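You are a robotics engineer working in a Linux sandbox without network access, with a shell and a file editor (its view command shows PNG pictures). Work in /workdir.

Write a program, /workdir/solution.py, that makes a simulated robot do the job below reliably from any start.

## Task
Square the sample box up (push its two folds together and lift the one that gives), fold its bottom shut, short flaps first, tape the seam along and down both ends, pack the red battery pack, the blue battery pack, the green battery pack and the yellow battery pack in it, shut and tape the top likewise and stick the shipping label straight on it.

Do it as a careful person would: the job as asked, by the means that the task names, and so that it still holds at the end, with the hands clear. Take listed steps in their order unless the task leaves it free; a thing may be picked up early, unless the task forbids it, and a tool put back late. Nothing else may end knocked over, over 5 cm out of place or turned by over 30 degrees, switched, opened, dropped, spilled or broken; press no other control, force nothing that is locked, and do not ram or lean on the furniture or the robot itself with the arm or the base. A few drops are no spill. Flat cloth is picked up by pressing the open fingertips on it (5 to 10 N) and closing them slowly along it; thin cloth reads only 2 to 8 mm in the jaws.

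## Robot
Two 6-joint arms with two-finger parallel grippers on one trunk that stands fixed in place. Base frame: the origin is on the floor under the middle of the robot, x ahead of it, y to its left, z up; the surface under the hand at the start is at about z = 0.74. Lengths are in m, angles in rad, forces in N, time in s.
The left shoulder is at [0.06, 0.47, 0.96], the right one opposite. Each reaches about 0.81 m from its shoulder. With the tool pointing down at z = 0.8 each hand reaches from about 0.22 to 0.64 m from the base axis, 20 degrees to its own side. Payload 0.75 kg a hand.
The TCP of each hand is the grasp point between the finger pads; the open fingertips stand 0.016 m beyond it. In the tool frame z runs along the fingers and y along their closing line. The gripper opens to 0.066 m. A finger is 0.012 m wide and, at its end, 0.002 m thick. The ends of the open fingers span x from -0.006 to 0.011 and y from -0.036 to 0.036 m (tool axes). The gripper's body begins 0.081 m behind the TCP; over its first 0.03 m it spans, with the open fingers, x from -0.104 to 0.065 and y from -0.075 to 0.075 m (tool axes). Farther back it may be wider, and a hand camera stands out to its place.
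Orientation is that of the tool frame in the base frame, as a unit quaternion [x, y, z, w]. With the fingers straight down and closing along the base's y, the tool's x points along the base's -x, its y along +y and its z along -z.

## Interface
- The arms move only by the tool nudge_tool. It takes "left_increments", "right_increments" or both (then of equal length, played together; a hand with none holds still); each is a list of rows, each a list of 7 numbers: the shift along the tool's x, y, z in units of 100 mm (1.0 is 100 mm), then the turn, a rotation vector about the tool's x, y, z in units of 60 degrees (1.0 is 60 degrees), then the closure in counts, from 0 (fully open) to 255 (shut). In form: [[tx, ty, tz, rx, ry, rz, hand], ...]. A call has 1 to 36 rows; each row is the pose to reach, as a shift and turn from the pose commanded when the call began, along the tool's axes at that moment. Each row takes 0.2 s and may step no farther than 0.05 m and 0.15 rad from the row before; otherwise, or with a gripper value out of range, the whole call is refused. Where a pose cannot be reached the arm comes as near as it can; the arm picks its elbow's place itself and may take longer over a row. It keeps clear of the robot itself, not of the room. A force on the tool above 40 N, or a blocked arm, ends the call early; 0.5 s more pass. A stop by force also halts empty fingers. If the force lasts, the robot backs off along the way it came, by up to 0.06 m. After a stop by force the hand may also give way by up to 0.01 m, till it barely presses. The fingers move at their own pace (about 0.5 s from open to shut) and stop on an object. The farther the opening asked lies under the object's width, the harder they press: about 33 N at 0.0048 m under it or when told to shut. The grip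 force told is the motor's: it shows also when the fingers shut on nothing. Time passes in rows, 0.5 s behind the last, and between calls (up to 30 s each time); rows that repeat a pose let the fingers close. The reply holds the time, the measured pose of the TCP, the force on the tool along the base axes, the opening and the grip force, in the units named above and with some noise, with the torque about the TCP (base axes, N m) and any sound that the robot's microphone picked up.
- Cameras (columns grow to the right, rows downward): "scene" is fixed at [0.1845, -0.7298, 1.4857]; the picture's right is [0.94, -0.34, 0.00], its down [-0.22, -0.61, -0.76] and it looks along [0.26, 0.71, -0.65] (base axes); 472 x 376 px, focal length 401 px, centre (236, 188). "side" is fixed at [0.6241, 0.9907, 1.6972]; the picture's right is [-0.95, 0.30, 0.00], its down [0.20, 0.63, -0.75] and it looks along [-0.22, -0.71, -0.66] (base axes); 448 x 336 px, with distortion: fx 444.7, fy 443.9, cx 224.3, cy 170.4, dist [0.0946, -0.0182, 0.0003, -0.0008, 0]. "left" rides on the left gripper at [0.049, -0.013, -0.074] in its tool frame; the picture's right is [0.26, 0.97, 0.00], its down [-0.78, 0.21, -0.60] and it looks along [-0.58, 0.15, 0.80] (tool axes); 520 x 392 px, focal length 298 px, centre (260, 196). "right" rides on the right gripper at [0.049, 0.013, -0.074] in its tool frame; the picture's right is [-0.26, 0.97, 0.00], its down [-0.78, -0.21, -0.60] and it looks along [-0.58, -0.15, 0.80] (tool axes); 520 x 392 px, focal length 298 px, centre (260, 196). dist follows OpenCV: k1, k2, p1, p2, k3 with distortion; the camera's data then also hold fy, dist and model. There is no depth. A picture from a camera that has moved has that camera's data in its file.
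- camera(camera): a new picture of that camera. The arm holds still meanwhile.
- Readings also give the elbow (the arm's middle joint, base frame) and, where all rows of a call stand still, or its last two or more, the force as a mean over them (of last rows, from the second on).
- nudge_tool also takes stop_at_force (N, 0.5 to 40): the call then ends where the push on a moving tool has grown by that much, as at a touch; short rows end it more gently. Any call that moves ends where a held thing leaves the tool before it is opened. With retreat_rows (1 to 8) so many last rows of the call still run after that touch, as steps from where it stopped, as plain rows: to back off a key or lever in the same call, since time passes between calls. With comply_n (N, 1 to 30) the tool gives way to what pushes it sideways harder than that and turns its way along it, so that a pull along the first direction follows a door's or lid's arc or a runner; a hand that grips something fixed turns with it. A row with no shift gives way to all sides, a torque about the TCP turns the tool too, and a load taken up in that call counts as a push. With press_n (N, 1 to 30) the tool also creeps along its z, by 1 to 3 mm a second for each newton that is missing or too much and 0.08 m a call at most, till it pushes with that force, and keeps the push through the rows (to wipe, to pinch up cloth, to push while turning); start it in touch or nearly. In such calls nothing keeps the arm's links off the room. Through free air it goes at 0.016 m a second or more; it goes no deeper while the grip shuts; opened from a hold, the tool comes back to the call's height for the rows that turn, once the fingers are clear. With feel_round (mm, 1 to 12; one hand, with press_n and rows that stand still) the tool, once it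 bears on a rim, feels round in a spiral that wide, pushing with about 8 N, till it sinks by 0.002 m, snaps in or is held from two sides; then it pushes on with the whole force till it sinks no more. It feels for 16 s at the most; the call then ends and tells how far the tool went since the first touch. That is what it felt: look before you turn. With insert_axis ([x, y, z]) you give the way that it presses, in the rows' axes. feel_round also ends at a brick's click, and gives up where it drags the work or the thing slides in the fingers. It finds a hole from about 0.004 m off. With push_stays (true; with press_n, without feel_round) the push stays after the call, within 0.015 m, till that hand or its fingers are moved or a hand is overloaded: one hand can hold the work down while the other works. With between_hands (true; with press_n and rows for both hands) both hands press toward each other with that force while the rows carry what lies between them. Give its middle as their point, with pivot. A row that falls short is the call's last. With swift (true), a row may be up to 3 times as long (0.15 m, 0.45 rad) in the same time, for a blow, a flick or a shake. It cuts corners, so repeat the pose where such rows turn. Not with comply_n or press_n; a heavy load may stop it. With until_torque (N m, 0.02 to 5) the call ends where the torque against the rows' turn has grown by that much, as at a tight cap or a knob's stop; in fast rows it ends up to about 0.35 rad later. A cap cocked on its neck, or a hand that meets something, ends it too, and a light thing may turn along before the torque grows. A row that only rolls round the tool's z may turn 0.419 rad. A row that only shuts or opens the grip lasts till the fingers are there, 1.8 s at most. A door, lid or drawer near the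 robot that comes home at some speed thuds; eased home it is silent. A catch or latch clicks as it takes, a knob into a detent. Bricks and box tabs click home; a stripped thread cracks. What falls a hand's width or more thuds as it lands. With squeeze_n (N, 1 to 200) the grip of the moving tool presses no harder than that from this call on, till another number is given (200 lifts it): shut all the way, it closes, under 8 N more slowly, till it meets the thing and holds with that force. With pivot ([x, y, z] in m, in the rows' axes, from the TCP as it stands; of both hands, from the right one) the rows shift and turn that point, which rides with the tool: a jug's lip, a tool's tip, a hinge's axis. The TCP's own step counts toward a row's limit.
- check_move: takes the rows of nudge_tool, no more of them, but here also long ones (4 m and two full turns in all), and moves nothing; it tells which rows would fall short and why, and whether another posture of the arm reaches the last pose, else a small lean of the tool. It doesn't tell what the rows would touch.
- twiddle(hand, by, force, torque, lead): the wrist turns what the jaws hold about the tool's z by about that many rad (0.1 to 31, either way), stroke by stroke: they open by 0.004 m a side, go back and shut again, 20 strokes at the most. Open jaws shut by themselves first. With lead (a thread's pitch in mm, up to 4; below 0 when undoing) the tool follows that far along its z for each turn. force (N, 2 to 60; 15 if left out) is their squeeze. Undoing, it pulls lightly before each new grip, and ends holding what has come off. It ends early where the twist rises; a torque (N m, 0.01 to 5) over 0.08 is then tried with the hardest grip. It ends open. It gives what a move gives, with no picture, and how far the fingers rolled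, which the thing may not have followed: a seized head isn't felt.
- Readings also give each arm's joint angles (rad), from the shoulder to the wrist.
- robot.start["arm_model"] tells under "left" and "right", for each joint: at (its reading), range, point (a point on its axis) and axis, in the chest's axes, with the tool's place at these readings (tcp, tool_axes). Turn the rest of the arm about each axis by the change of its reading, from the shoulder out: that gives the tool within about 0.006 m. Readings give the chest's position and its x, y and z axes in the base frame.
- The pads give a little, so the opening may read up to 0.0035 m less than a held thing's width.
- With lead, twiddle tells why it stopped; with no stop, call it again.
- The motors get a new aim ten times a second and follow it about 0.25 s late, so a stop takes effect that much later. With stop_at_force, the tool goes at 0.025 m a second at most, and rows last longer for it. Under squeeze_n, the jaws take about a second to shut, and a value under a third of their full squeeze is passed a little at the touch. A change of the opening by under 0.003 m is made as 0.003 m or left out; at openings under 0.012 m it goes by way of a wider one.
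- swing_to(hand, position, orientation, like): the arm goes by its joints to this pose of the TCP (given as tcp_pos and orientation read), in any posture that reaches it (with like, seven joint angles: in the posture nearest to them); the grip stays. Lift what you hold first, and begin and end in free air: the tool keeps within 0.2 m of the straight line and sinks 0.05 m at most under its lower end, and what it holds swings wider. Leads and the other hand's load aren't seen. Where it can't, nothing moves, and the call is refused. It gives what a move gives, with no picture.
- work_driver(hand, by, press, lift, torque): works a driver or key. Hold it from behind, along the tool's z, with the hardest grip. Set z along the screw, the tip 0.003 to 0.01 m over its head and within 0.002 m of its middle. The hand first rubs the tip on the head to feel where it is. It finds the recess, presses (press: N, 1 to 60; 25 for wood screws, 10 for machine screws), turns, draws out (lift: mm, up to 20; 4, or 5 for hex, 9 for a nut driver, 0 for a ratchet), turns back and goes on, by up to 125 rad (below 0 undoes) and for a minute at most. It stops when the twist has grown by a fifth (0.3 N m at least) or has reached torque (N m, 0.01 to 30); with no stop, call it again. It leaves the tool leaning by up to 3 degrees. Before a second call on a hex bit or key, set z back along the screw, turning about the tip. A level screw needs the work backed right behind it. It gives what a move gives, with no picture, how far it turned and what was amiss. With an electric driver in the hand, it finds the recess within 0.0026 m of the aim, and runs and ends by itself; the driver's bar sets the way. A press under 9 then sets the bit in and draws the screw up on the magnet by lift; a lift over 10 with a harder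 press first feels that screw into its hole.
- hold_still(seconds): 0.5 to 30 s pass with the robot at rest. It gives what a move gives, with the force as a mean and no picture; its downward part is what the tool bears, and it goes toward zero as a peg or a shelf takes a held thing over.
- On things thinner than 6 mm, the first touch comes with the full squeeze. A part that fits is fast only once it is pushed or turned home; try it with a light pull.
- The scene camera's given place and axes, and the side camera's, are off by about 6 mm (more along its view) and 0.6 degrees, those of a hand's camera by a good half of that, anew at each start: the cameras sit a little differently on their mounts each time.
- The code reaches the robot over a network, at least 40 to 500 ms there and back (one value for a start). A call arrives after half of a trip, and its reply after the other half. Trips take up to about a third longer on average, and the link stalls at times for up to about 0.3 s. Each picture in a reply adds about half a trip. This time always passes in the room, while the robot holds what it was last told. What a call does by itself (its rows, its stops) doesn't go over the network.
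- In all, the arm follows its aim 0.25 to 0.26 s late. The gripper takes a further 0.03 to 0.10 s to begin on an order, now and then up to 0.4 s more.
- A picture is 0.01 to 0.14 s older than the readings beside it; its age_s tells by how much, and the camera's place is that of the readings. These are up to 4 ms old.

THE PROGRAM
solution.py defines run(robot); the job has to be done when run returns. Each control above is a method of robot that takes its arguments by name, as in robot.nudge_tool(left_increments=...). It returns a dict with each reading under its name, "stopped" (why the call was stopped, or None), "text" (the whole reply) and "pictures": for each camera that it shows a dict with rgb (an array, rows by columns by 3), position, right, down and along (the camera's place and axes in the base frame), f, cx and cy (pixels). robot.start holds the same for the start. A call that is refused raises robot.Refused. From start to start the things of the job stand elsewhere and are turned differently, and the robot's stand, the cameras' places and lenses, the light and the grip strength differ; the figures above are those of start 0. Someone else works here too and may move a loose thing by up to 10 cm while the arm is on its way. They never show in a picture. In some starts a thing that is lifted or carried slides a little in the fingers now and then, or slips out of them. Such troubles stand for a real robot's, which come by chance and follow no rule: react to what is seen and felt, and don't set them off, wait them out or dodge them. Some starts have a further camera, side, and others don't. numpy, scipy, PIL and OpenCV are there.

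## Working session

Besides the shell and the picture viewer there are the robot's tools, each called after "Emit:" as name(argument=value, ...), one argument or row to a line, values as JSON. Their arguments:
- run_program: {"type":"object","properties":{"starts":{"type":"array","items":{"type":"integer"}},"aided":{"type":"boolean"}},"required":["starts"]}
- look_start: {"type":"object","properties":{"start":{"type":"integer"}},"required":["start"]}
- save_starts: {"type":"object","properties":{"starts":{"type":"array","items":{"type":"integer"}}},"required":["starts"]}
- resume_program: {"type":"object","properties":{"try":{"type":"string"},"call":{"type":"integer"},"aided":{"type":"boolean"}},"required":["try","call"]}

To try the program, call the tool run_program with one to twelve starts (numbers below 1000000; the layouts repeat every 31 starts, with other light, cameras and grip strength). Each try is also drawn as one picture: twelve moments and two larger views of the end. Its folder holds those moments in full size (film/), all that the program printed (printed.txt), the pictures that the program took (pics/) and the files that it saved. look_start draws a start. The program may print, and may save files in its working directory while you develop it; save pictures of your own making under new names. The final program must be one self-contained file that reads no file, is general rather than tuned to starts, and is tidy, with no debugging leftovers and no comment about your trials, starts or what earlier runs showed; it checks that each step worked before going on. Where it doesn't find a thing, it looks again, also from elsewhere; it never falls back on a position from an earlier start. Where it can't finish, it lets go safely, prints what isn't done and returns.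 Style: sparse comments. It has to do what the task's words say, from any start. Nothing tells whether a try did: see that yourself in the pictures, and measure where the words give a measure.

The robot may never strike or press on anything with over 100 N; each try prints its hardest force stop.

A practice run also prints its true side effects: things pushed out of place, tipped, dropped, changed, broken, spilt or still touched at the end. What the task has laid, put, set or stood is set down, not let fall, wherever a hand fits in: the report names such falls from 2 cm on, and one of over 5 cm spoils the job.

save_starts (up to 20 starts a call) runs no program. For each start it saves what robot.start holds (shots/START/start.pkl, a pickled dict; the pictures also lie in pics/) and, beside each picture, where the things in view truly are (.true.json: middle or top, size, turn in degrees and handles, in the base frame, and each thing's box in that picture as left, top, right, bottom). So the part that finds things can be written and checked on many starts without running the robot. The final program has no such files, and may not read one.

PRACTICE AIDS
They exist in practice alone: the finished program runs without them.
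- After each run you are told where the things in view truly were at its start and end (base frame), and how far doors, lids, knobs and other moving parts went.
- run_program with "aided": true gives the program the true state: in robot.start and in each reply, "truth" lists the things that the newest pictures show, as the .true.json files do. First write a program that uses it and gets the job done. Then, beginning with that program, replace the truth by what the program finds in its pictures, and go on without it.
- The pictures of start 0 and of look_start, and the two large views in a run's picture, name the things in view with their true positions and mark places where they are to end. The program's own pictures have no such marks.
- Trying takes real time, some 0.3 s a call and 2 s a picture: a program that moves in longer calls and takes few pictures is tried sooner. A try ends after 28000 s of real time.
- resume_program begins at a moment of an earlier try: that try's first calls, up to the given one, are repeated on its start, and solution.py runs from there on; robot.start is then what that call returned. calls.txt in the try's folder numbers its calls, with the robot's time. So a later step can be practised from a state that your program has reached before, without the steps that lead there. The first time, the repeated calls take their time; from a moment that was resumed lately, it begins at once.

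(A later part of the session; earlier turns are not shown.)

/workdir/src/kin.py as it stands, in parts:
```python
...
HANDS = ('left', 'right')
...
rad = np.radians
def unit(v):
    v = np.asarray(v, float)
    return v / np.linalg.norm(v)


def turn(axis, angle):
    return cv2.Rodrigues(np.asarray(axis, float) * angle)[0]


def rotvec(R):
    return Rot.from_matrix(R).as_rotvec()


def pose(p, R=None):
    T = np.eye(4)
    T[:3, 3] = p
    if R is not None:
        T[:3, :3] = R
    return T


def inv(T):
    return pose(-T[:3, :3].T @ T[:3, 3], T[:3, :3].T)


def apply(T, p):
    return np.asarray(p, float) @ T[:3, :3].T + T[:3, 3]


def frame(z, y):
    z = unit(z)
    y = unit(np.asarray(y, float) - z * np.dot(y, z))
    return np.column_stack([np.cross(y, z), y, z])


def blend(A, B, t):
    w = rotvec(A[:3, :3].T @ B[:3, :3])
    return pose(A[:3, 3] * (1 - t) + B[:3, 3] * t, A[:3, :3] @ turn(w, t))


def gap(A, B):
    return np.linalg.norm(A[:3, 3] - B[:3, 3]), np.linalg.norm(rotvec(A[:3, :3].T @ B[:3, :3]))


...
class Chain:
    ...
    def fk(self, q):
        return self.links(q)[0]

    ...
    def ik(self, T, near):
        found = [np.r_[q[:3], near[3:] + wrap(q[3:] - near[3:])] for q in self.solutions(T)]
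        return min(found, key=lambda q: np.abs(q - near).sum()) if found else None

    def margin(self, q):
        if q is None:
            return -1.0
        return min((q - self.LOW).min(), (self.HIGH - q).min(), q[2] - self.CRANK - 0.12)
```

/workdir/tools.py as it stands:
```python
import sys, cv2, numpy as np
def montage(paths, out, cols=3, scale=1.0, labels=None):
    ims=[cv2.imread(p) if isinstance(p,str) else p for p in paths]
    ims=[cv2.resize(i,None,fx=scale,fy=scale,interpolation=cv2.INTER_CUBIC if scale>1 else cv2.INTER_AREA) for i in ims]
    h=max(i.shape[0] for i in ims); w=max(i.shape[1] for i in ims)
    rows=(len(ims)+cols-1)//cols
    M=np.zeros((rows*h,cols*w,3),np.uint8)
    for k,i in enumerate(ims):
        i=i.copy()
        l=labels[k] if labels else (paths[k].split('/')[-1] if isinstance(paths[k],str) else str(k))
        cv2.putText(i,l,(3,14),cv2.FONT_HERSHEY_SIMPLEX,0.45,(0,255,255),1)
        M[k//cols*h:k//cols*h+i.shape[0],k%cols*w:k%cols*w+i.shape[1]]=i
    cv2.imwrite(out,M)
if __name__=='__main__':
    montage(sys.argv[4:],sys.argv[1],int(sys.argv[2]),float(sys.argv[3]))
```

```bash
cd /workdir && cat > src/rig.py <<'EOF'


class Arm(Chain):
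    """An arm with its calibration: joint offsets, base error and the camera's place on the hand."""

    def __init__(self, hand):
        super().__init__(hand)
        self.offsets, self.mount, self.eye = np.zeros(6), np.eye(4), np.eye(4)

    def tool(self, q):
        return self.mount @ self.fk(q + self.offsets)

    def reach(self, T, near):
        q = self.ik(inv(self.mount) @ T, near + self.offsets)
        return None if q is None else q - self.offsets


class Trouble(Exception):
    pass


class Rig:
    """Both arms, commanded in calibrated base coordinates."""
    DRAG = np.array([0.003, 0.007, 0.007, 0.003, 0.002, 0.003])

    def __init__(self, robot):
        self.robot = robot
        self.arm = {h: Arm(h) for h in HANDS}
        self.q, self.now, self.width = {}, {}, {}
        self.take(robot.start)
        self.sent = {h: self.q[h].copy() for h in HANDS}
        self.goal = {h: self.q[h].copy() for h in HANDS}
        self.trim = {h: np.zeros(6) for h in HANDS}
        self.lean = {h: np.zeros(6) for h in HANDS}
        self.grip = {h: 0 for h in HANDS}

    def take(self, reply):
        self.last = reply
        for h, arm in self.arm.items():
            rough = np.delete(reply[h + '_joint angles'], 2)
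            q = arm.ik(pose(reply[h + '_tcp_pos'], Rot.from_quat(reply[h + '_orientation']).as_matrix()), rough)
            self.q[h] = q if q is not None and np.abs(q - rough).max() < 0.01 else rough
            self.now[h] = arm.tool(self.q[h])
            self.width[h] = reply[h + '_width']

    def aim(self, h):
        return self.arm[h].tool(self.goal[h])

    def force(self, h):
        return np.array(self.last[h + '_wrist_force'])

    def swing(self, h, q):
        T = self.arm[h].fk(q)
        self.take(self.robot.swing_to(hand=h, position=T[:3, 3].tolist(), like=np.insert(q, 2, 0).tolist(),
                                      orientation=Rot.from_matrix(T[:3, :3]).as_quat().tolist()))
        self.sent[h], self.goal[h] = np.array(q, float), np.array(q, float)
        self.trim[h], self.lean[h] = np.zeros(6), np.zeros(6)

    def play(self, tracks, grips=None, **options):
        """Runs joint tracks of equal length, leading each joint by its friction."""
        count = len(next(iter(tracks.values())))
        for first in range(0, count, 36):
            rows = {}
            for h, track in tracks.items():
                arm = self.arm[h]
                back = inv(arm.fk(self.sent[h]))
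                rows[h + '_increments'] = []
                for k in range(first, min(count, first + 36)):
                    self.lean[h] = np.clip(self.lean[h] + (track[k] - self.goal[h]) / 0.006, -1, 1)
                    self.goal[h] = track[k]
                    self.sent[h] = track[k] + self.trim[h] + self.lean[h] * self.DRAG
                    if grips and h in grips:
                        self.grip[h] = grips[h][k] if np.ndim(grips[h]) else grips[h]
                    D = back @ arm.fk(self.sent[h])
                    rows[h + '_increments'].append(np.r_[D[:3, 3] * 10, rotvec(D[:3, :3]) * 3 / np.pi, self.grip[h]].tolist())
            self.take(self.robot.nudge_tool(**rows, **options))
            if self.last['stopped']:
                for h in tracks:
                    self.sent[h], self.goal[h] = self.q[h].copy(), self.q[h].copy()
                    self.trim[h], self.lean[h] = np.zeros(6), np.zeros(6)
                print('stopped:', self.last['stopped'])
                return False
        return True

    def track(self, h, poses):
        q, out = self.goal[h], []
        for T in poses:
            q = self.arm[h].reach(T, q)
            if self.arm[h].margin(q) < 0:
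                raise Trouble('the %s hand cannot reach %s %s' % (h, T[:3, 3].round(3), q))
            out.append(q)
        return out

    def follow(self, paths, step=0.02, swing=0.1, rest=0, grips=None, **options):
        """Moves through lists of poses; the lists of both hands are passed in step."""
        paths = {h: [self.aim(h)] + list(P if isinstance(P, list) else [P]) for h, P in paths.items()}
        dense = {h: [] for h in paths}
        for k in range(1, len(next(iter(paths.values())))):
            gaps = np.array([gap(P[k - 1], P[k]) for P in paths.values()])
            n = max(1, int(np.ceil((gaps / [step, swing]).max() - 1e-6)))
            for h, P in paths.items():
                dense[h] += [blend(P[k - 1], P[k], i / n) for i in range(1, n + 1)]
        return self.play({h: self.track(h, P + P[-1:] * rest) for h, P in dense.items()}, grips, **options)

    def sweep(self, goals, grips=None):
        """Moves along straight lines in joint space."""
        goals = {h: q if np.ndim(q) == 1 else self.track(h, [q])[0] for h, q in goals.items()}
        for n in range(1, 200):
            tracks = {h: [self.goal[h] + (q - self.goal[h]) * k / n for k in range(n + 1)] for h, q in goals.items()}
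            poses = {h: [self.arm[h].fk(q) for q in Q] for h, Q in tracks.items()}
            if all((np.array(gap(a, b)) < [0.035, 0.12]).all() for P in poses.values() for a, b in zip(P, P[1:])):
                return self.play({h: Q[1:] for h, Q in tracks.items()}, grips)

    def settle(self, *hands, tries=3, near=0.0012):
        """Trims the command until the readings agree with the goal."""
        for _ in range(tries):
            off = [h for h in hands if (np.array(gap(self.now[h], self.aim(h))) > [near, near * 8]).any()]
            if not off:
                break
            for h in off:
                self.trim[h] = np.clip(self.trim[h] + 0.8 * (self.goal[h] - self.q[h]), -0.08, 0.08)
            self.play({h: [self.goal[h]] for h in off})

    def jaws(self, h, count, **options):
        return self.play({h: [self.goal[h]] * 2}, {h: count}, **options)
EOF
cat > src/dev.py <<'EOF'
import pickle, time, traceback
np.set_printoptions(suppress=True, linewidth=200, precision=4)
LOG = []
class Spy:
    def __init__(self, robot):
        self.r = robot; self.start = robot.start; self.Refused = robot.Refused; self.n = 0; self.truth = robot.start.get('truth'); self.rig=None
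    def __getattr__(self, name):
        def call(**k):
            r = getattr(self.r, name)(**k); self.n += 1
            if r.get('truth'): self.truth = r['truth']
            g=self.rig
            LOG.append(dict(n=self.n, call=name, args=k, reply={a:b for a,b in r.items() if a!='text'}, **({} if g is None else dict(q={h:g.q[h].copy() for h in HANDS}, goal={h:g.goal[h].copy() for h in HANDS}, sent={h:g.sent[h].copy() for h in HANDS}))))
            if name!='camera':
                extra=[l for l in r['text'].split('\n') if not l.startswith(('time','left','right','chest'))]
                if extra: print('   [%d]'%self.n, ' | '.join(extra)[:300])
            return r
        return call
def thing(spy, name):
    return next((t for t in spy.truth if t['name'] == name), None)
def angles(spy):
    return ' '.join('%s=%.0f' % (''.join(w[0] for w in t['name'].split()[2:]), t['now']) for t in sorted(spy.truth,key=lambda t:t['name']) if 'now' in t)
def brief(spy, name):
    t=thing(spy,name)
    return None if t is None else (t.get('centre',t.get('top')),t.get('yaw'),t.get('tilt'))
def state(g, tag, hands=HANDS):
    print('[%d] %s' % (g.robot.n, tag), *['%s p=%s e=%s/%.1f F=%s w=%.4f' % (h[0].upper(), g.now[h][:3,3].round(3), ((g.now[h][:3,3]-g.aim(h)[:3,3])*1000).round(1), np.degrees(gap(g.now[h],g.aim(h))[1]), g.force(h), g.width[h]) for h in hands])
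def snap(g, *cams, tag=''):
    for c in cams:
        r=g.robot.camera(camera=c)
        cv2.imwrite('s%03d_%s_%s.png'%(g.robot.n,tag,c), r['pictures'][c]['rgb'][...,::-1])
    print('[%d] %s'%(g.robot.n,tag), angles(g.robot), 'box',brief(g.robot,'sample box'),'gun',brief(g.robot,'red tape gun'))
def setup(robot, cal):
    spy=Spy(robot); g=Rig(spy); spy.rig=g
    for h,(o,B,E) in pickle.load(open('/workdir/cal_%s.pkl'%cal,'rb')).items():
        g.arm[h].offsets,g.arm[h].mount,g.arm[h].eye=o,B,E
    g.take(robot.start)
    return g
def mark(g,name):
    pickle.dump((g.sent,g.goal,g.trim,g.lean,g.grip),open('mark_%s.pkl'%name,'wb')); print('MARK',name,g.robot.n)
def restore(g,path,n):
    g.sent,g.goal,g.trim,g.lean,g.grip=pickle.load(open('/workdir/runs/'+path,'rb')); g.robot.n=n
def run(robot):
    try: main(robot)
    except Exception: traceback.print_exc()
    finally: pickle.dump(LOG, open('log.pkl', 'wb'))
EOF
cat > src/e2.py <<'EOF'
def main(robot):
    g=setup(robot,8)
    D=frame(-Z,Y)
    for h,p in (('left',[0.3,0.45,1.05]),('right',[0.3,-0.47,1.05])):
        g.swing(h,g.arm[h].reach(pose(p,D),g.q[h]))
    state(g,'home')
    E=g.arm['right'].eye
    def view(eye,at,y):
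        C=pose(eye,frame(np.array(at)-eye,y)); return C@inv(E)
    for eye,at,y in (([0.42,-0.49,1.12],[0.50,-0.49,0.74],X),([0.52,-0.48,0.97],[0.59,-0.48,0.74],X),([0.36,-0.50,0.97],[0.43,-0.5,0.74],X),
                     ([0.50,-0.36,0.96],[0.59,-0.50,0.76],[1,-1,-1.5]),([0.56,-0.38,0.95],[0.57,-0.51,0.76],[0,-1,-1.]),([0.40,-0.60,0.96],[0.44,-0.45,0.76],[0,1,-1.]),([0.53,-0.60,0.96],[0.57,-0.45,0.76],[0,1,-1.])):
        g.sweep({'right':view(np.array(eye),at,y)}); state(g,'v',['right'])
        for i in range(3):
            g.settle('right',tries=1); state(g,' s',['right'])
        snap(g,'right')
EOF
cat src/kin.py src/rig.py src/dev.py src/e2.py > solution.py
```

```text
(no output)
```

Emit:
run_program(
  starts=[8],
  aided=true,
)

```text
start 8: the program ran to its end; ended at 41 s after 36 calls; force stops 0; side effects: none; picture: runs/005_start8/film.png
truly, at the start (base frame, m): sample box middle [0.405, -0.115, 0.742], turned -90.0 degrees; battery pack middle [0.359, 0.061, 0.75], turned -55.0 degrees; sample box inside top [0.365, -0.115, 0.818], turned -90.0 degrees; battery pack middle [0.302, 0.235, 0.75], turned 106.0 degrees; battery pack middle [0.575, -0.011, 0.75], turned 95.0 degrees; battery pack middle [0.441, 0.173, 0.75], turned 178.0 degrees; shipping label middle [0.61, 0.12, 0.815], turned -90.0 degrees; sample box left bottom flap middle [0.325, -0.08, 0.748], turned to 0.0 degrees (shut 90.0, open 0.0); sample box front bottom flap middle [0.321, -0.115, 0.742], turned to 0.0 degrees (shut 90.0, open 0.0); clipboard middle [0.5, 0.325, 0.746], turned -88.0 degrees; sample box left wall middle [0.405, -0.08, 0.748], turned to 2.0 degrees (shut 90.0, open 0.0); sample box back bottom flap middle [0.321, -0.265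, 0.751], turned to 0.0 degrees (shut 90.0, open 0.0); sample box left top flap middle [0.485, -0.08, 0.748], turned to 0.0 degrees (shut 90.0, open 0.0); sample box front top flap middle [0.489, -0.115, 0.742], turned to 0.0 degrees (shut 90.0, open 0.0); sample box back wall middle [0.405, -0.265, 0.751], turned to 178.0 degrees (shut 90.0, open 0.0); label feeder middle [0.636, 0.12, 0.777], turned -90.0 degrees
truly, at the end (base frame, m): sample box middle [0.405, -0.115, 0.742], turned -90.0 degrees; battery pack middle [0.359, 0.061, 0.75], turned -55.0 degrees; sample box inside top [0.365, -0.115, 0.818], turned -90.0 degrees; battery pack middle [0.302, 0.235, 0.75], turned 106.0 degrees; battery pack middle [0.575, -0.011, 0.75], turned 95.0 degrees; battery pack middle [0.441, 0.173, 0.75], turned 178.0 degrees; shipping label middle [0.61, 0.12, 0.815], turned -90.0 degrees; red tape gun middle [0.444, -0.496, 0.769], turned 10.0 degrees; spare tape roll middle [0.54, -0.69, 0.764], turned 90.0 degrees; spare tape roll middle [0.36, -0.685, 0.764], turned 90.0 degrees; returns tote middle [0.785, -0.625, 0.785], turned -90.0 degrees; sample box right top flap middle [0.485, -0.3, 0.744], turned to -0.0 degrees (shut 90.0, open 0.0); sample box right wall middle [0.405, -0.3, 0.744], turned to 2.0 degrees (shut 90.0, open 0.0); sample box back top flap middle [0.489, -0.265, 0.751], turned to 0.0 degrees (shut 90.0, open 0.0); sample box back wall middle [0.405, -0.265, 0.751], turned to 178.0 degrees (shut 90.0, open 0.0); sample box back bottom flap middle [0.321, -0.265, 0.751], turned to 0.0 degrees (shut 90.0, open 0.0)
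truly, parts that move: sample box left bottom flap turns from 90 (shut) to 0 (open) degrees: 0 at the start, 0 to 0 on the way, 0 at the end; sample box front bottom flap turns from 90 (shut) to 0 (open) degrees: 0 at the start, 0 to 0 on the way, 0 at the end; sample box left wall turns from 90 (shut) to 0 (open) degrees: 2 at the start, 2 to 2 on the way, 2 at the end; sample box back bottom flap turns from 90 (shut) to 0 (open) degrees: 0 at the start, 0 to 0 on the way, 0 at the end; sample box left top flap turns from 90 (shut) to 0 (open) degrees: 0 at the start, 0 to 0 on the way, 0 at the end; sample box front top flap turns from 90 (shut) to 0 (open) degrees: 0 at the start, 0 to 0 on the way, 0 at the end; sample box back wall turns from 90 (shut) to 0 (open) degrees: 178 at the start, 178 to 178 on the way, 178 at the end; sample box back top flap turns from 90 (shut) to 0 (open) degrees: 0 at the start, 0 to 0 on the way, 0 at the end
F=[-5.  -1.1  0.6] w=0.0661
[11]  s R p=[ 0.543 -0.475  0.882] e=[ 1.4  0.6 -0.4]/0.3 F=[-4.2  0.6 -0.9] w=0.0661
[12]  bbf=0 btf=0 bw=178 rtf=-0 box ([0.405, -0.115, 0.742], -90.0, 0) gun ([0.444, -0.496, 0.769], 10.0, 0)
[13] v R p=[ 0.387 -0.495  0.883] e=[5.4 1.2 0.5]/0.8 F=[ 3.2 -0.3  0. ] w=0.0661
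[14]  s R p=[ 0.381 -0.497  0.883] e=[-1.1 -0.9  0.4]/0.4 F=[ 3.3 -0.4 -0.9] w=0.0661
[15]  s R p=[ 0.382 -0.497  0.882] e=[ 0.1 -0.8  0.1]/0.4 F=[ 2.6  0.3 -0.1] w=0.0661
[15]  s R p=[ 0.382 -0.497  0.882] e=[ 0.1 -0.8  0.1]/0.4 F=[ 2.6  0.3 -0.1] w=0.0661
[16]  bbf=0 btf=0 bw=178 rbf=-0 rtf=-0 box ([0.405, -0.115, 0.742], -90.0, 0) gun ([0.444, -0.496, 0.769], 10.0, 0)
[17] v R p=[ 0.527 -0.406  0.887] e=[0.8 0.6 0.1]/1.0 F=[-4.3 -2.1  0.3] w=0.0661
[18]  s R p=[ 0.527 -0.408  0.886] e=[ 0.4 -1.1 -0.7]/0.3 F=[-4.9 -0.5  0.3] w=0.0661
[19]  s R p=[ 0.527 -0.408  0.886] e=[ 0.3 -1.  -0.7]/0.4 F=[-2.4 -1.8  0.3] w=0.0661
[20]  s R p=[ 0.526 -0.406  0.887] e=[-0.3  0.4 -0.5]/0.3 F=[-1.7 -2.  -0.4] w=0.0661
[21]  bbf=0 btf=0 bw=178 ftf=0 ltf=0 box ([0.405, -0.115, 0.742], -90.0, 0) gun ([0.444, -0.496, 0.769], 10.0, 0)
[22] v R p=[ 0.566 -0.428  0.869] e=[-3.   0.1 -4.3]/1.1 F=[ 3.4  1.4 -0.7] w=0.0661
[23]  s R p=[ 0.567 -0.428  0.872] e=[-1.7  0.3 -1.7]/0.2 F=[ 4.5  0.1 -0.7] w=0.0661
[24]  s R p=[ 0.567 -0.428  0.872] e=[-2.   0.2 -1.7]/0.2 F=[ 2.   0.2 -0.8] w=0.0661
[25]  s R p=[ 0.567 -0.427  0.873] e=[-2.   0.6 -0.4]/0.4 F=[-0.8  0.3 -1.6] w=0.0661
[26]  bbf=0 btf=0 bw=178 rtf=-0 box ([0.405, -0.115, 0.742], -90.0, 0) gun ([0.444, -0.496, 0.769], 10.0, 0)
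[27] v R p=[ 0.42  -0.55   0.891] e=[4.8 1.  6.4]/1.1 F=[ 1.7 -0.5 -1.2] w=0.0661
[28]  s R p=[ 0.416 -0.551  0.889] e=[ 1.1 -0.1  4. ]/0.8 F=[ 2.  -0.7  0. ] w=0.0661
[29]  s R p=[ 0.415 -0.552  0.888] e=[-0.2 -0.4  3. ]/0.4 F=[-0.1  0.3  1.4] w=0.0661
[30]  s R p=[ 0.414 -0.553  0.885] e=[-0.4 -1.8  0.5]/0.2 F=[0.1 0.  0.7] w=0.0661
[31]  bbf=0 btf=0 bw=178 rbf=-0 rtf=-0 rw=2 box ([0.405, -0.115, 0.742], -90.0, 0) gun ([0.444, -0.496, 0.769], 10.0, 0)
[32] v R p=[ 0.541 -0.557  0.879] e=[-3.5 -5.2 -6.1]/1.1 F=[-1.7 -0.1 -0.1] w=0.0661
[33]  s R p=[ 0.545 -0.552  0.88 ] e=[ 0.1 -0.2 -5.2]/0.9 F=[-1.4  0.1  1. ] w=0.0661
[34]  s R p=[ 0.546 -0.552  0.881] e=[ 1.5 -0.6 -4.3]/0.6 F=[ 0.   0.3 -1.3] w=0.0661
[35]  s R p=[ 0.548 -0.552  0.884] e=[ 3.  -0.5 -1.1]/0.4 F=[ 2.4 -0.9 -0.8] w=0.0661
[36]  bbf=0 btf=0 bw=178 rtf=-0 rw=2 box ([0.405, -0.115, 0.742], -90.0, 0) gun ([0.444, -0.496, 0.769], 10.0, 0)
```

```bash
cd /workdir && cat > an.py <<'EOF'
exec(open('/workdir/src/kin.py').read()); exec(open('/workdir/src/rig.py').read())
import pickle,sys,glob
from tools import montage
np.set_printoptions(suppress=True,linewidth=200,precision=4)
def load(run): return pickle.load(open(glob.glob('/workdir/runs/%s*/log.pkl'%run)[0],'rb'))
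def arms(cal):
    A={h:Arm(h) for h in HANDS}
    for h,(o,B,E) in pickle.load(open('/workdir/cal_%s.pkl'%cal,'rb')).items(): A[h].offsets,A[h].mount,A[h].eye=o,B,E
    return A
def views(L,A):
    V=[]
    for e in L:
        if e['call']=='camera':
            c=e['args']['camera']; p=e['reply']['pictures'][c]
            C=A[c].tool(e['q'][c])@A[c].eye if c in HANDS else pose(p['position'],np.column_stack([p['right'],p['down'],p['along']]))
            V.append(dict(n=e['n'],cam=c,C=C,img=p['rgb'],f=p['f'],c=np.array([p['cx'],p['cy']]),truth=e['reply'].get('truth'),q=e['q']))
    return V
def proj(v,p):
    q=apply(inv(v['C']),p); return q[...,:2]/q[...,2:]*v['f']+v['c']
def ortho(v,G,xr,yr,z,res=0.0005,grid=0.01):
    xs=np.arange(*xr,res); ys=np.arange(yr[1],yr[0],-res); XX,YY=np.meshgrid(xs,ys)
    uv=(proj(v,apply(G,np.stack([XX,YY,XX*0+z],-1)))-0.5).astype(np.float32)
    im=cv2.remap(v['img'][...,::-1],uv[...,0],uv[...,1],cv2.INTER_CUBIC).copy()
    for x in np.arange(np.ceil(xr[0]/grid),xr[1]/grid):
        for y in np.arange(np.ceil(yr[0]/grid),yr[1]/grid):
            cv2.circle(im,(int(round((x*grid-xr[0])/res)),int(round((yr[1]-y*grid)/res))),2 if x%5==0 and y%5==0 else 0,(0,255,0) if x or y else (255,255,0),-1)
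    return im
EOF
python3 - <<'EOF'
exec(open('an.py').read())
V=views(load('005'),arms(8))
G=pose([0.444,-0.496,0.74],turn(Z,rad(10)))
a=[ortho(V[0],G,(-.17,.17),(-.08,.08),z) for z in (0.055,0.0)]
montage(a+[cv2.resize(v['img'][...,::-1],None,fx=1.3,fy=1.3) for v in V[1:]],'v/a.png',3,1)
EOF
```

```text
(no output)
```

View /workdir/v/a.png

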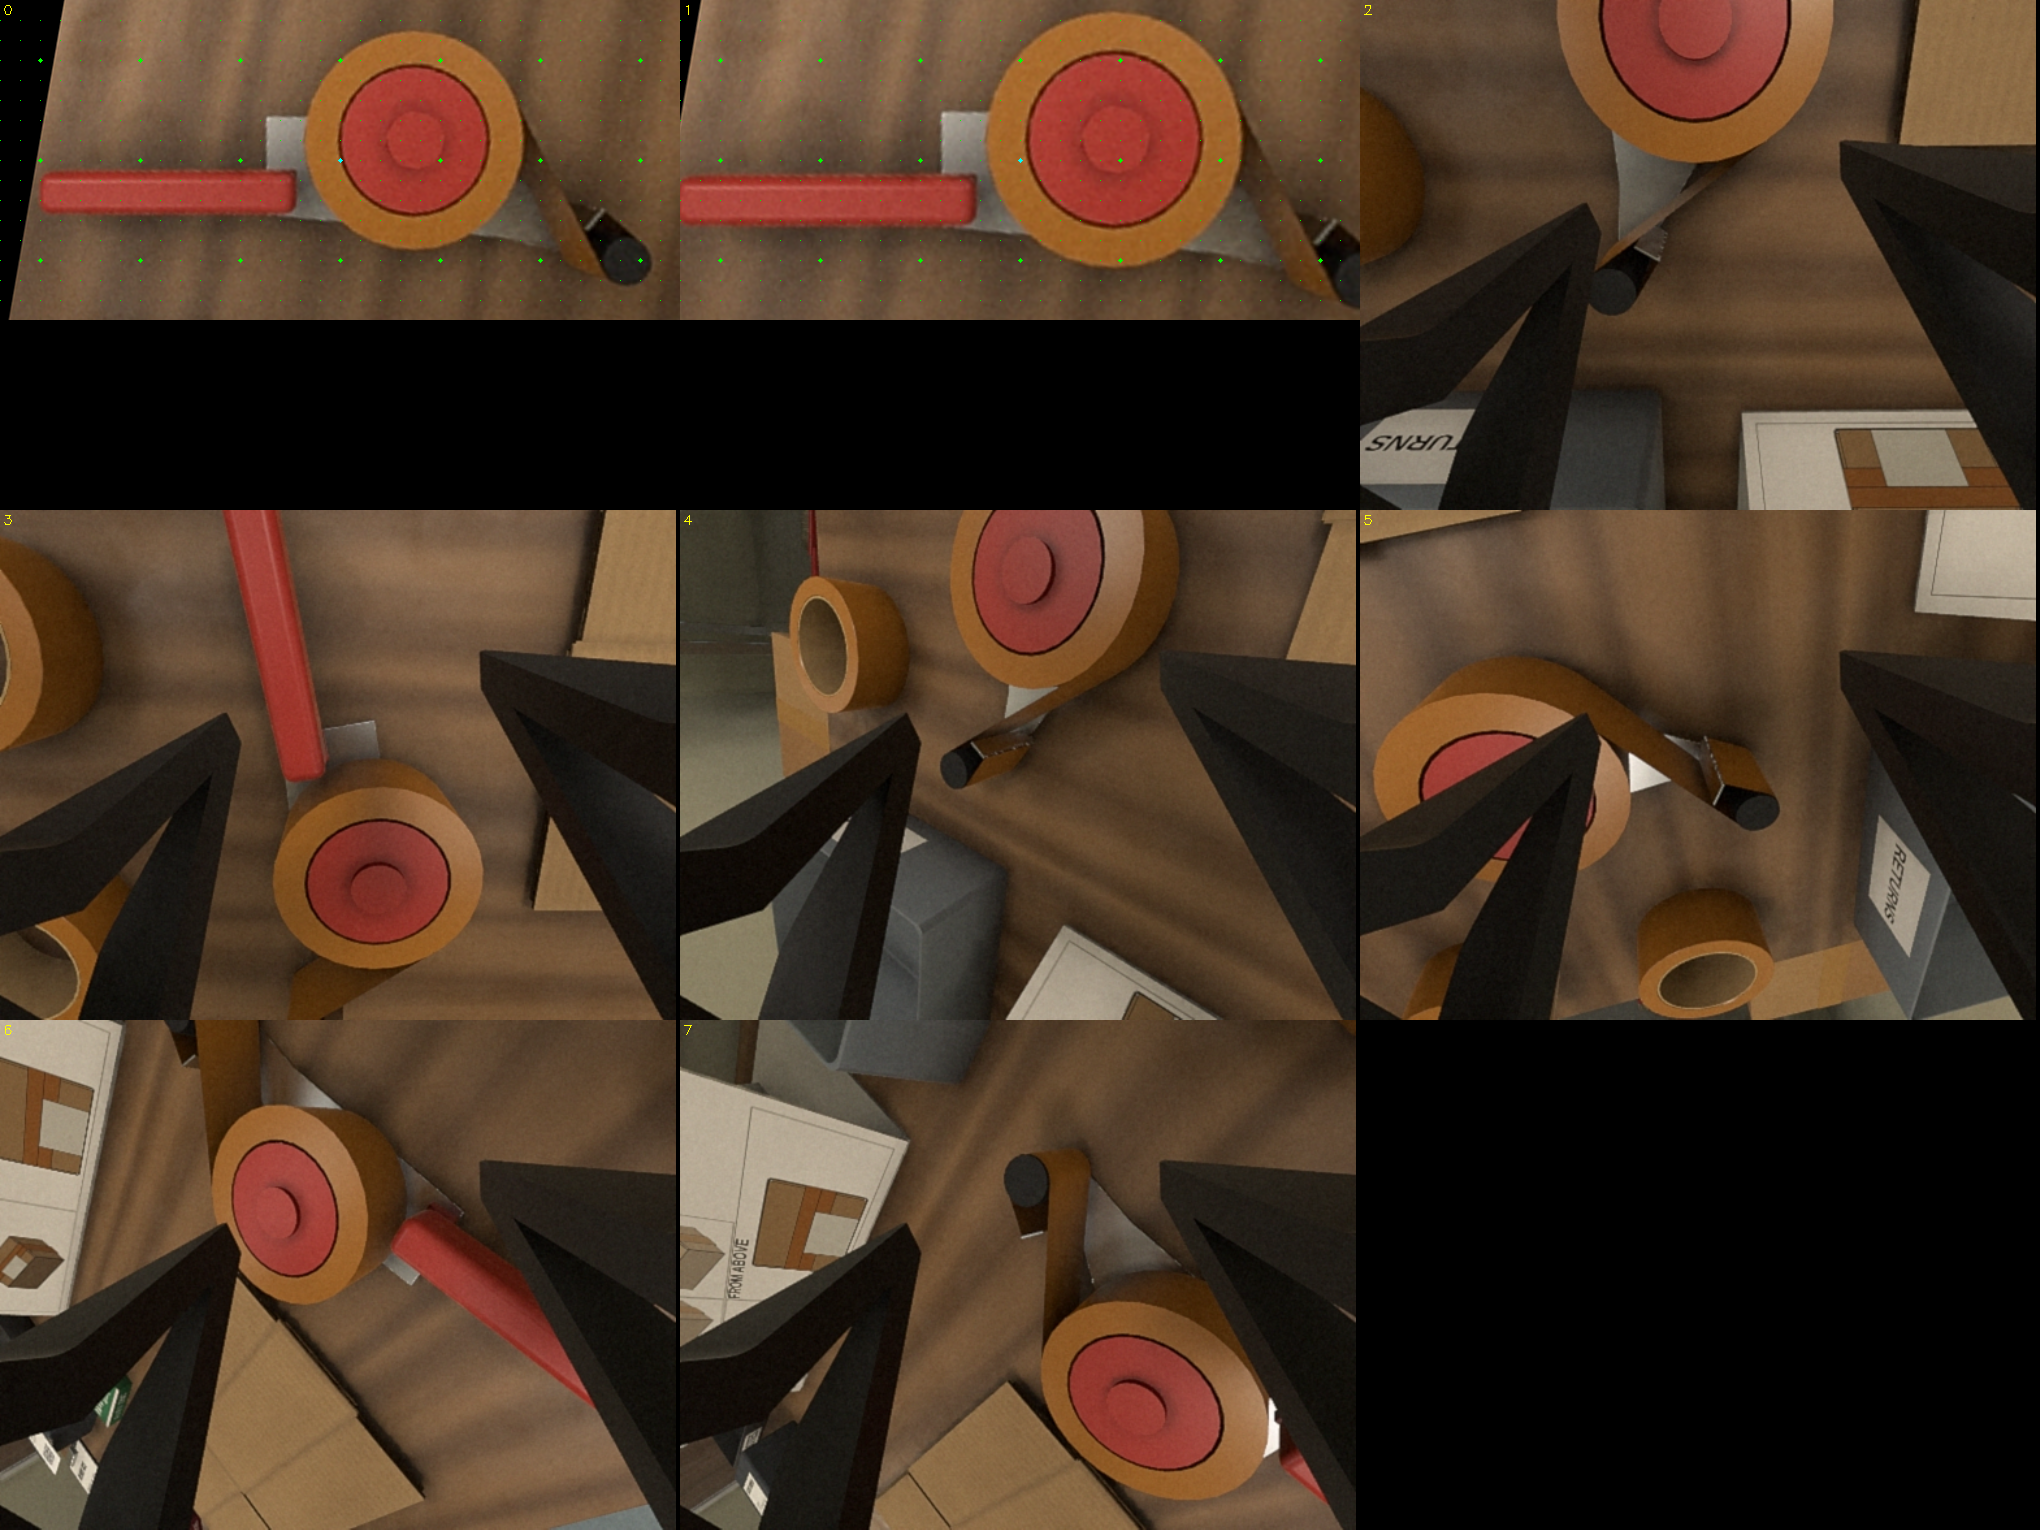

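```bash
cd /workdir && cat >> src/dev.py <<'EOF'
def tip(p, z, y, at=(0,0,0.016)):
    R=frame(z,y); return pose(np.array(p)-R@np.array(at),R)
def home(g):
    for h,p in (('left',[0.3,0.35,1.05]),('right',[0.3,-0.40,1.05])):
        g.swing(h,g.arm[h].reach(pose(p,frame(-Z,Y)),g.q[h]))
def tilt(d,deg): return unit(d)*np.sin(rad(deg))-Z*np.cos(rad(deg))
EOF
cat > src/e3.py <<'EOF'
def main(robot):
    g=setup(robot,8); home(g)
    x0=0.405; yl=-0.005
    def L(y,z): return tip([x0+0.015,y,z],tilt(-Y,35),X,(0.006,0,0.016))
    def R(y,z,a=30): return tip([x0,y,z],tilt(Y,a),Y)
    g.sweep({'left':L(yl+0.02,0.85),'right':R(yl-0.39,0.85)},{'left':130,'right':255})
    g.follow({'left':L(yl+0.02,0.755),'right':R(yl-0.39,0.755)}); g.settle('left','right'); state(g,'above')
    g.follow({'left':L(yl+0.02,0.741),'right':R(yl-0.39,0.741)},step=0.005); g.settle('left','right',tries=2); state(g,'down')
    snap(g,'left','right','scene',tag='down')
    g.follow({'left':L(yl+0.006,0.741),'right':R(yl-0.372,0.741)},step=0.005); state(g,'touch')
    g.follow({'left':L(yl+0.002,0.741),'right':R(yl-0.355,0.741)},step=0.005); state(g,'push')
    snap(g,'left','right','scene',tag='push')
    for th in (8,15,25,40,55,70,85,95):
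        t=rad(th); r=0.15-0.012*max(0.3,np.cos(t))
        g.follow({'left':L(yl+0.002,0.741),'right':R(yl-0.22-r*np.cos(t)+0.006*np.sin(t),0.738+0.145*np.sin(t))},step=0.008); state(g,'arc%d'%th)
        snap(g,'scene','left',tag='arc%d'%th)
    mark(g,'sq')
    g.follow({'right':pose(g.aim('right')[:3,3]+[0,-0.1,0.0],g.aim('right')[:3,:3])},step=0.01); snap(g,'scene','left','right',tag='rel')
    robot.hold_still(seconds=5); snap(g,'scene',tag='rel5')
EOF
cat src/kin.py src/rig.py src/dev.py src/e3.py > solution.py
```

```text
(no output)
```

Emit:
run_program(
  starts=[8],
  aided=true,
)

```text
start 8: the program ran to its end; ended at 46 s after 48 calls; force stops 0; side effects: none; picture: runs/006_start8/film.png
truly, at the start (base frame, m): sample box middle [0.405, -0.115, 0.742], turned -90.0 degrees; battery pack middle [0.359, 0.061, 0.75], turned -55.0 degrees; sample box inside top [0.365, -0.115, 0.818], turned -90.0 degrees; battery pack middle [0.302, 0.235, 0.75], turned 106.0 degrees; battery pack middle [0.575, -0.011, 0.75], turned 95.0 degrees; battery pack middle [0.441, 0.173, 0.75], turned 178.0 degrees; shipping label middle [0.61, 0.12, 0.815], turned -90.0 degrees; sample box left bottom flap middle [0.325, -0.08, 0.748], turned to 0.0 degrees (shut 90.0, open 0.0); sample box front bottom flap middle [0.321, -0.115, 0.742], turned to 0.0 degrees (shut 90.0, open 0.0); clipboard middle [0.5, 0.325, 0.746], turned -88.0 degrees; sample box left wall middle [0.405, -0.08, 0.748], turned to 2.0 degrees (shut 90.0, open 0.0); sample box back bottom flap middle [0.321, -0.265, 0.751], turned to 0.0 degrees (shut 90.0, open 0.0); sample box left top flap middle [0.485, -0.08, 0.748], turned to 0.0 degrees (shut 90.0, open 0.0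); sample box front top flap middle [0.489, -0.115, 0.742], turned to 0.0 degrees (shut 90.0, open 0.0); sample box back wall middle [0.405, -0.265, 0.751], turned to 178.0 degrees (shut 90.0, open 0.0); label feeder middle [0.636, 0.12, 0.777], turned -90.0 degrees
truly, at the end (base frame, m): sample box middle [0.429, -0.096, 0.742], turned -87.0 degrees; battery pack middle [0.36, 0.07, 0.75], turned -50.0 degrees; sample box inside top [0.389, -0.098, 0.818], turned -87.0 degrees; battery pack middle [0.302, 0.235, 0.75], turned 106.0 degrees; battery pack middle [0.575, -0.011, 0.75], turned 95.0 degrees; battery pack middle [0.441, 0.173, 0.75], turned 178.0 degrees; shipping label middle [0.61, 0.12, 0.815], turned -90.0 degrees; sample box left wall middle [0.427, -0.061, 0.748], turned to 2.0 degrees (shut 90.0, open 0.0); sample box left top flap middle [0.507, -0.056, 0.748], turned to 0.1 degrees (shut 90.0, open 0.0); red tape gun middle [0.447, -0.497, 0.769], turned 9.0 degrees; sample box left bottom flap middle [0.347, -0.065, 0.748], turned to 0.1 degrees (shut 90.0, open 0.0); sample box front top flap middle [0.513, -0.091, 0.742], turned to 0.0 degrees (shut 90.0, open 0.0); sample box front bottom flap middle [0.345, -0.101, 0.742], turned to 0.0 degrees (shut 90.0, open 0.0); sample box right wall middle [0.439, -0.281, 0.744], turned to 2.0 degrees (shut 90.0, open 0.0); label feeder middle [0.636, 0.12, 0.777], turned -90.0 degrees; sample box right top flap middle [0.519, -0.276, 0.744], turned to -0.0 degrees (shut 90.0, open 0.0)
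truly, parts that move: sample box left bottom flap turns from 90 (shut) to 0 (open) degrees: 0 at the start, 0 to 0.1 on the way, 0.1 at the end; sample box front bottom flap turns from 90 (shut) to 0 (open) degrees: 0 at the start, 0 to 0 on the way, 0 at the end; sample box left wall turns from 90 (shut) to 0 (open) degrees: 2 at the start, 2 to 2 on the way, 2 at the end; sample box back bottom flap turns from 90 (shut) to 0 (open) degrees: 0 at the start, 0 to 0 on the way, 0 at the end; sample box left top flap turns from 90 (shut) to 0 (open) degrees: 0 at the start, 0 to 0.1 on the way, 0.1 at the end; sample box front top flap turns from 90 (shut) to 0 (open) degrees: 0 at the start, 0 to 0 on the way, 0 at the end; sample box back wall turns from 90 (shut) to 0 (open) degrees: 178 at the start, 178 to 178 on the way, 178 at the end; sample box back top flap turns from 90 (shut) to 0 (open) degrees: 0 at the start, 0 to 0 on the way, 0 at the end
0 L p=[0.429 0.008 0.759] e=[8.7 6.5 1.3]/1.1 F=[-0.8  7.2 22.1] w=0.0319 R p=[ 0.412 -0.373  0.839] e=[  7.1 -35.6  -6.1]/4.1 F=[ -1.3 -17.3   1.4] w=0.0000
[30] arc40 btf=0 bw=178 ftf=0 lbf=0 ltf=0 lw=2 rbf=-0 rw=2 box ([0.406, -0.111, 0.766], -90.0, 13) gun ([0.447, -0.497, 0.769], 9.0, 0)
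[31] arc55 L p=[0.429 0.009 0.759] e=[9.3 7.7 1.1]/1.0 F=[-2.5  9.8 23.6] w=0.0323 R p=[ 0.42  -0.364  0.867] e=[ 15.2 -53.9  -3.8]/6.3 F=[ -1.7 -26.    5.3] w=0.0000
[33] arc55 bbf=0 btf=0 bw=178 ftf=0 lbf=0 ltf=0 lw=2 rbf=-0 rw=2 box ([0.409, -0.108, 0.774], -88.0, 17) gun None
   [34] stops so far: 1 | stopped in row 3 (right hand): the arm was blocked (hand on something outside); the commanded pose is now the measured one
stopped: stopped in row 3 (right hand): the arm was blocked (hand on something outside); the commanded pose is now the measured one
[34] arc70 L p=[0.43  0.009 0.759] e=[0. 0. 0.]/0.0 F=[0.7 0.5 1.6] w=0.0319 R p=[ 0.425 -0.362  0.872] e=[0. 0. 0.]/0.0 F=[ 1.  -1.1 -0.1] w=0.0000
[36] arc70 bbf=0 btf=0 bw=178 ftf=0 lbf=0 ltf=0 lw=2 rbf=-0 rw=2 box ([0.41, -0.108, 0.775], -88.0, 18) gun None
   [37] stops so far: 2 | stopped in row 12 (right hand): the arm was blocked (hand on something outside); the commanded pose is now the measured one
stopped: stopped in row 12 (right hand): the arm was blocked (hand on something outside); the commanded pose is now the measured one
[37] arc85 L p=[0.441 0.021 0.759] e=[0. 0. 0.]/0.0 F=[ 1.3 -0.5  1.5] w=0.0319 R p=[ 0.435 -0.345  0.887] e=[0. 0. 0.]/0.0 F=[ 0.7 -0.6  0.7] w=0.0000
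[39] arc85 bbf=0 btf=0 bw=178 ftf=0 lbf=0 ltf=0 lw=2 rbf=-0 rw=2 box ([0.422, -0.094, 0.78], -88.0, 20) gun None
   [40] stops so far: 3 | stopped in row 11 (right hand): the arm was blocked (hand on something outside); the commanded pose is now the measured one
stopped: stopped in row 11 (right hand): the arm was blocked (hand on something outside); the commanded pose is now the measured one
[40] arc95 L p=[0.447 0.028 0.759] e=[0. 0. 0.]/0.0 F=[0.1 1.2 4. ] w=0.0323 R p=[ 0.446 -0.335  0.894] e=[0. 0. 0.]/0.0 F=[ 1.1 -0.6 -0.8] w=0.0000
[42] arc95 bbf=0 btf=0 bw=178 ftf=0 lbf=0 ltf=0 lw=2 rbf=-0 rw=2 box ([0.429, -0.087, 0.782], -87.0, 22) gun None
MARK sq 42
   [43] stops so far: 3
[46] rel fbf=0 ftf=0 lbf=0 ltf=0 lw=2 rtf=-0 rw=2 box ([0.429, -0.096, 0.742], -87.0, 0) gun ([0.447, -0.497, 0.769], 9.0, 0)
[47] rel5 fbf=0 ftf=0 lbf=0 ltf=0 lw=2 rtf=-0 rw=2 box ([0.429, -0.096, 0.742], -87.0, 0) gun ([0.447, -0.497, 0.769], 9.0, 0)
```

```bash
cd /workdir && cat > last.sh <<'EOF'
#!/bin/bash
ls -d /workdir/runs/* | tail -1
EOF
chmod +x last.sh; D=$(./last.sh); cat $D/printed.txt | head -20; python3 tools.py v/a.png 5 0.75 $D/s0*.png
```

```text
[7] above L p=[0.421 0.019 0.771] e=[ 1.  -0.2 -0.2]/0.3 F=[-0.5  0.6 10. ] w=0.0319 R p=[ 0.405 -0.403  0.769] e=[ 0.3 -0.3 -0.2]/0.3 F=[-0.3 -0.2 -0.9] w=0.0000
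[10] down L p=[0.425 0.014 0.767] e=[ 4.6 -4.9  9.3]/1.5 F=[ 1.7 -2.2 22.6] w=0.0319 R p=[ 0.412 -0.402  0.762] e=[7.1 1.  7.1]/1.5 F=[-3.3  1.  21.6] w=0.0000
[13] down bbf=0 btf=0 bw=178 ftf=0 lbf=0 ltf=0 lw=2 rw=2 box ([0.405, -0.115, 0.742], -90.0, 0) gun ([0.447, -0.495, 0.77], 9.0, 2)
[14] touch L p=[0.428 0.009 0.762] e=[7.7 3.9 4. ]/1.2 F=[ 1.4  1.2 18.4] w=0.0315 R p=[ 0.41  -0.4    0.758] e=[  5.3 -15.2   3.4]/1.8 F=[ -2.6 -10.   19.6] w=0.0000
[15] push L p=[0.428 0.006 0.759] e=[8.4 4.9 1.5]/1.4 F=[ 0.7  0.7 18.3] w=0.0315 R p=[ 0.412 -0.395  0.758] e=[  7.3 -27.4   3.3]/3.6 F=[ -4.2 -19.   25.5] w=0.0000
[18] push bbf=0 btf=0 bw=178 ftf=0 lbf=0 ltf=0 lw=2 rw=2 box ([0.405, -0.115, 0.742], -90.0, 0) gun ([0.447, -0.497, 0.769], 9.0, 0)
[19] arc8 L p=[0.428 0.006 0.759] e=[8.3 5.1 1.4]/1.2 F=[ 0.9  4.3 19.9] w=0.0315 R p=[ 0.404 -0.382  0.763] e=[ -1.1 -13.4  -8.6]/1.4 F=[ 2.3 -6.1 -1.9] w=0.0000
[21] arc8 bbf=0 btf=0 bw=178 ftf=0 lbf=0 ltf=0 lw=2 rw=2 box ([0.403, -0.114, 0.743], -91.0, 1) gun ([0.447, -0.497, 0.769], 9.0, 0)
[22] arc15 L p=[0.428 0.007 0.759] e=[8.2 5.2 1.3]/1.1 F=[ 1.6  5.  19.7] w=0.0315 R p=[ 0.404 -0.382  0.78 ] e=[ -0.7 -16.5  -9.3]/2.0 F=[ 1.5 -8.4 -2.2] w=0.0000
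[24] arc15 btf=0 bw=178 ftf=0 lbf=0 ltf=0 lw=2 rbf=-0 rw=2 box ([0.403, -0.114, 0.748], -91.0, 3) gun ([0.447, -0.497, 0.769], 9.0, 0)
[25] arc25 L p=[0.428 0.007 0.759] e=[8.5 5.6 1.5]/1.1 F=[ 0.4  5.1 21.5] w=0.0319 R p=[ 0.404 -0.379  0.804] e=[ -1.3 -22.4  -9.4]/2.5 F=[ -0.2 -10.2  -0.8] w=0.0000
[27] arc25 btf=0 bw=178 ftf=0 lbf=0 ltf=0 lw=2 rbf=-0 rw=2 box ([0.403, -0.113, 0.755], -91.0, 7) gun ([0.447, -0.497, 0.769], 9.0, 0)
[28] arc40 L p=[0.429 0.008 0.759] e=[8.7 6.5 1.3]/1.1 F=[-0.8  7.2 22.1] w=0.0319 R p=[ 0.412 -0.373  0.839] e=[  7.1 -35.6  -6.1]/4.1 F=[ -1.3 -17.3   1.4] w=0.0000
[30] arc40 btf=0 bw=178 ftf=0 lbf=0 ltf=0 lw=2 rbf=-0 rw=2 box ([0.406, -0.111, 0.766], -90.0, 13) gun ([0.447, -0.497, 0.769], 9.0, 0)
[31] arc55 L p=[0.429 0.009 0.759] e=[9.3 7.7 1.1]/1.0 F=[-2.5  9.8 23.6] w=0.0323 R p=[ 0.42  -0.364  0.867] e=[ 15.2 -53.9  -3.8]/6.3 F=[ -1.7 -26.    5.3] w=0.0000
[33] arc55 bbf=0 btf=0 bw=178 ftf=0 lbf=0 ltf=0 lw=2 rbf=-0 rw=2 box ([0.409, -0.108, 0.774], -88.0, 17) gun None
   [34] stops so far: 1 | stopped in row 3 (right hand): the arm was blocked (hand on something outside); the commanded pose is now the measured one
stopped: stopped in row 3 (right hand): the arm was blocked (hand on something outside); the commanded pose is now the measured one
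[34] arc70 L p=[0.43  0.009 0.759] e=[0. 0. 0.]/0.0 F=[0.7 0.5 1.6] w=0.0319 R p=[ 0.425 -0.362  0.872] e=[0. 0. 0.]/0.0 F=[ 1.  -1.1 -0.1] w=0.0000
[36] arc70 bbf=0 btf=0 bw=178 ftf=0 lbf=0 ltf=0 lw=2 rbf=-0 rw=2 box ([0.41, -0.108, 0.775], -88.0, 18) gun None
```

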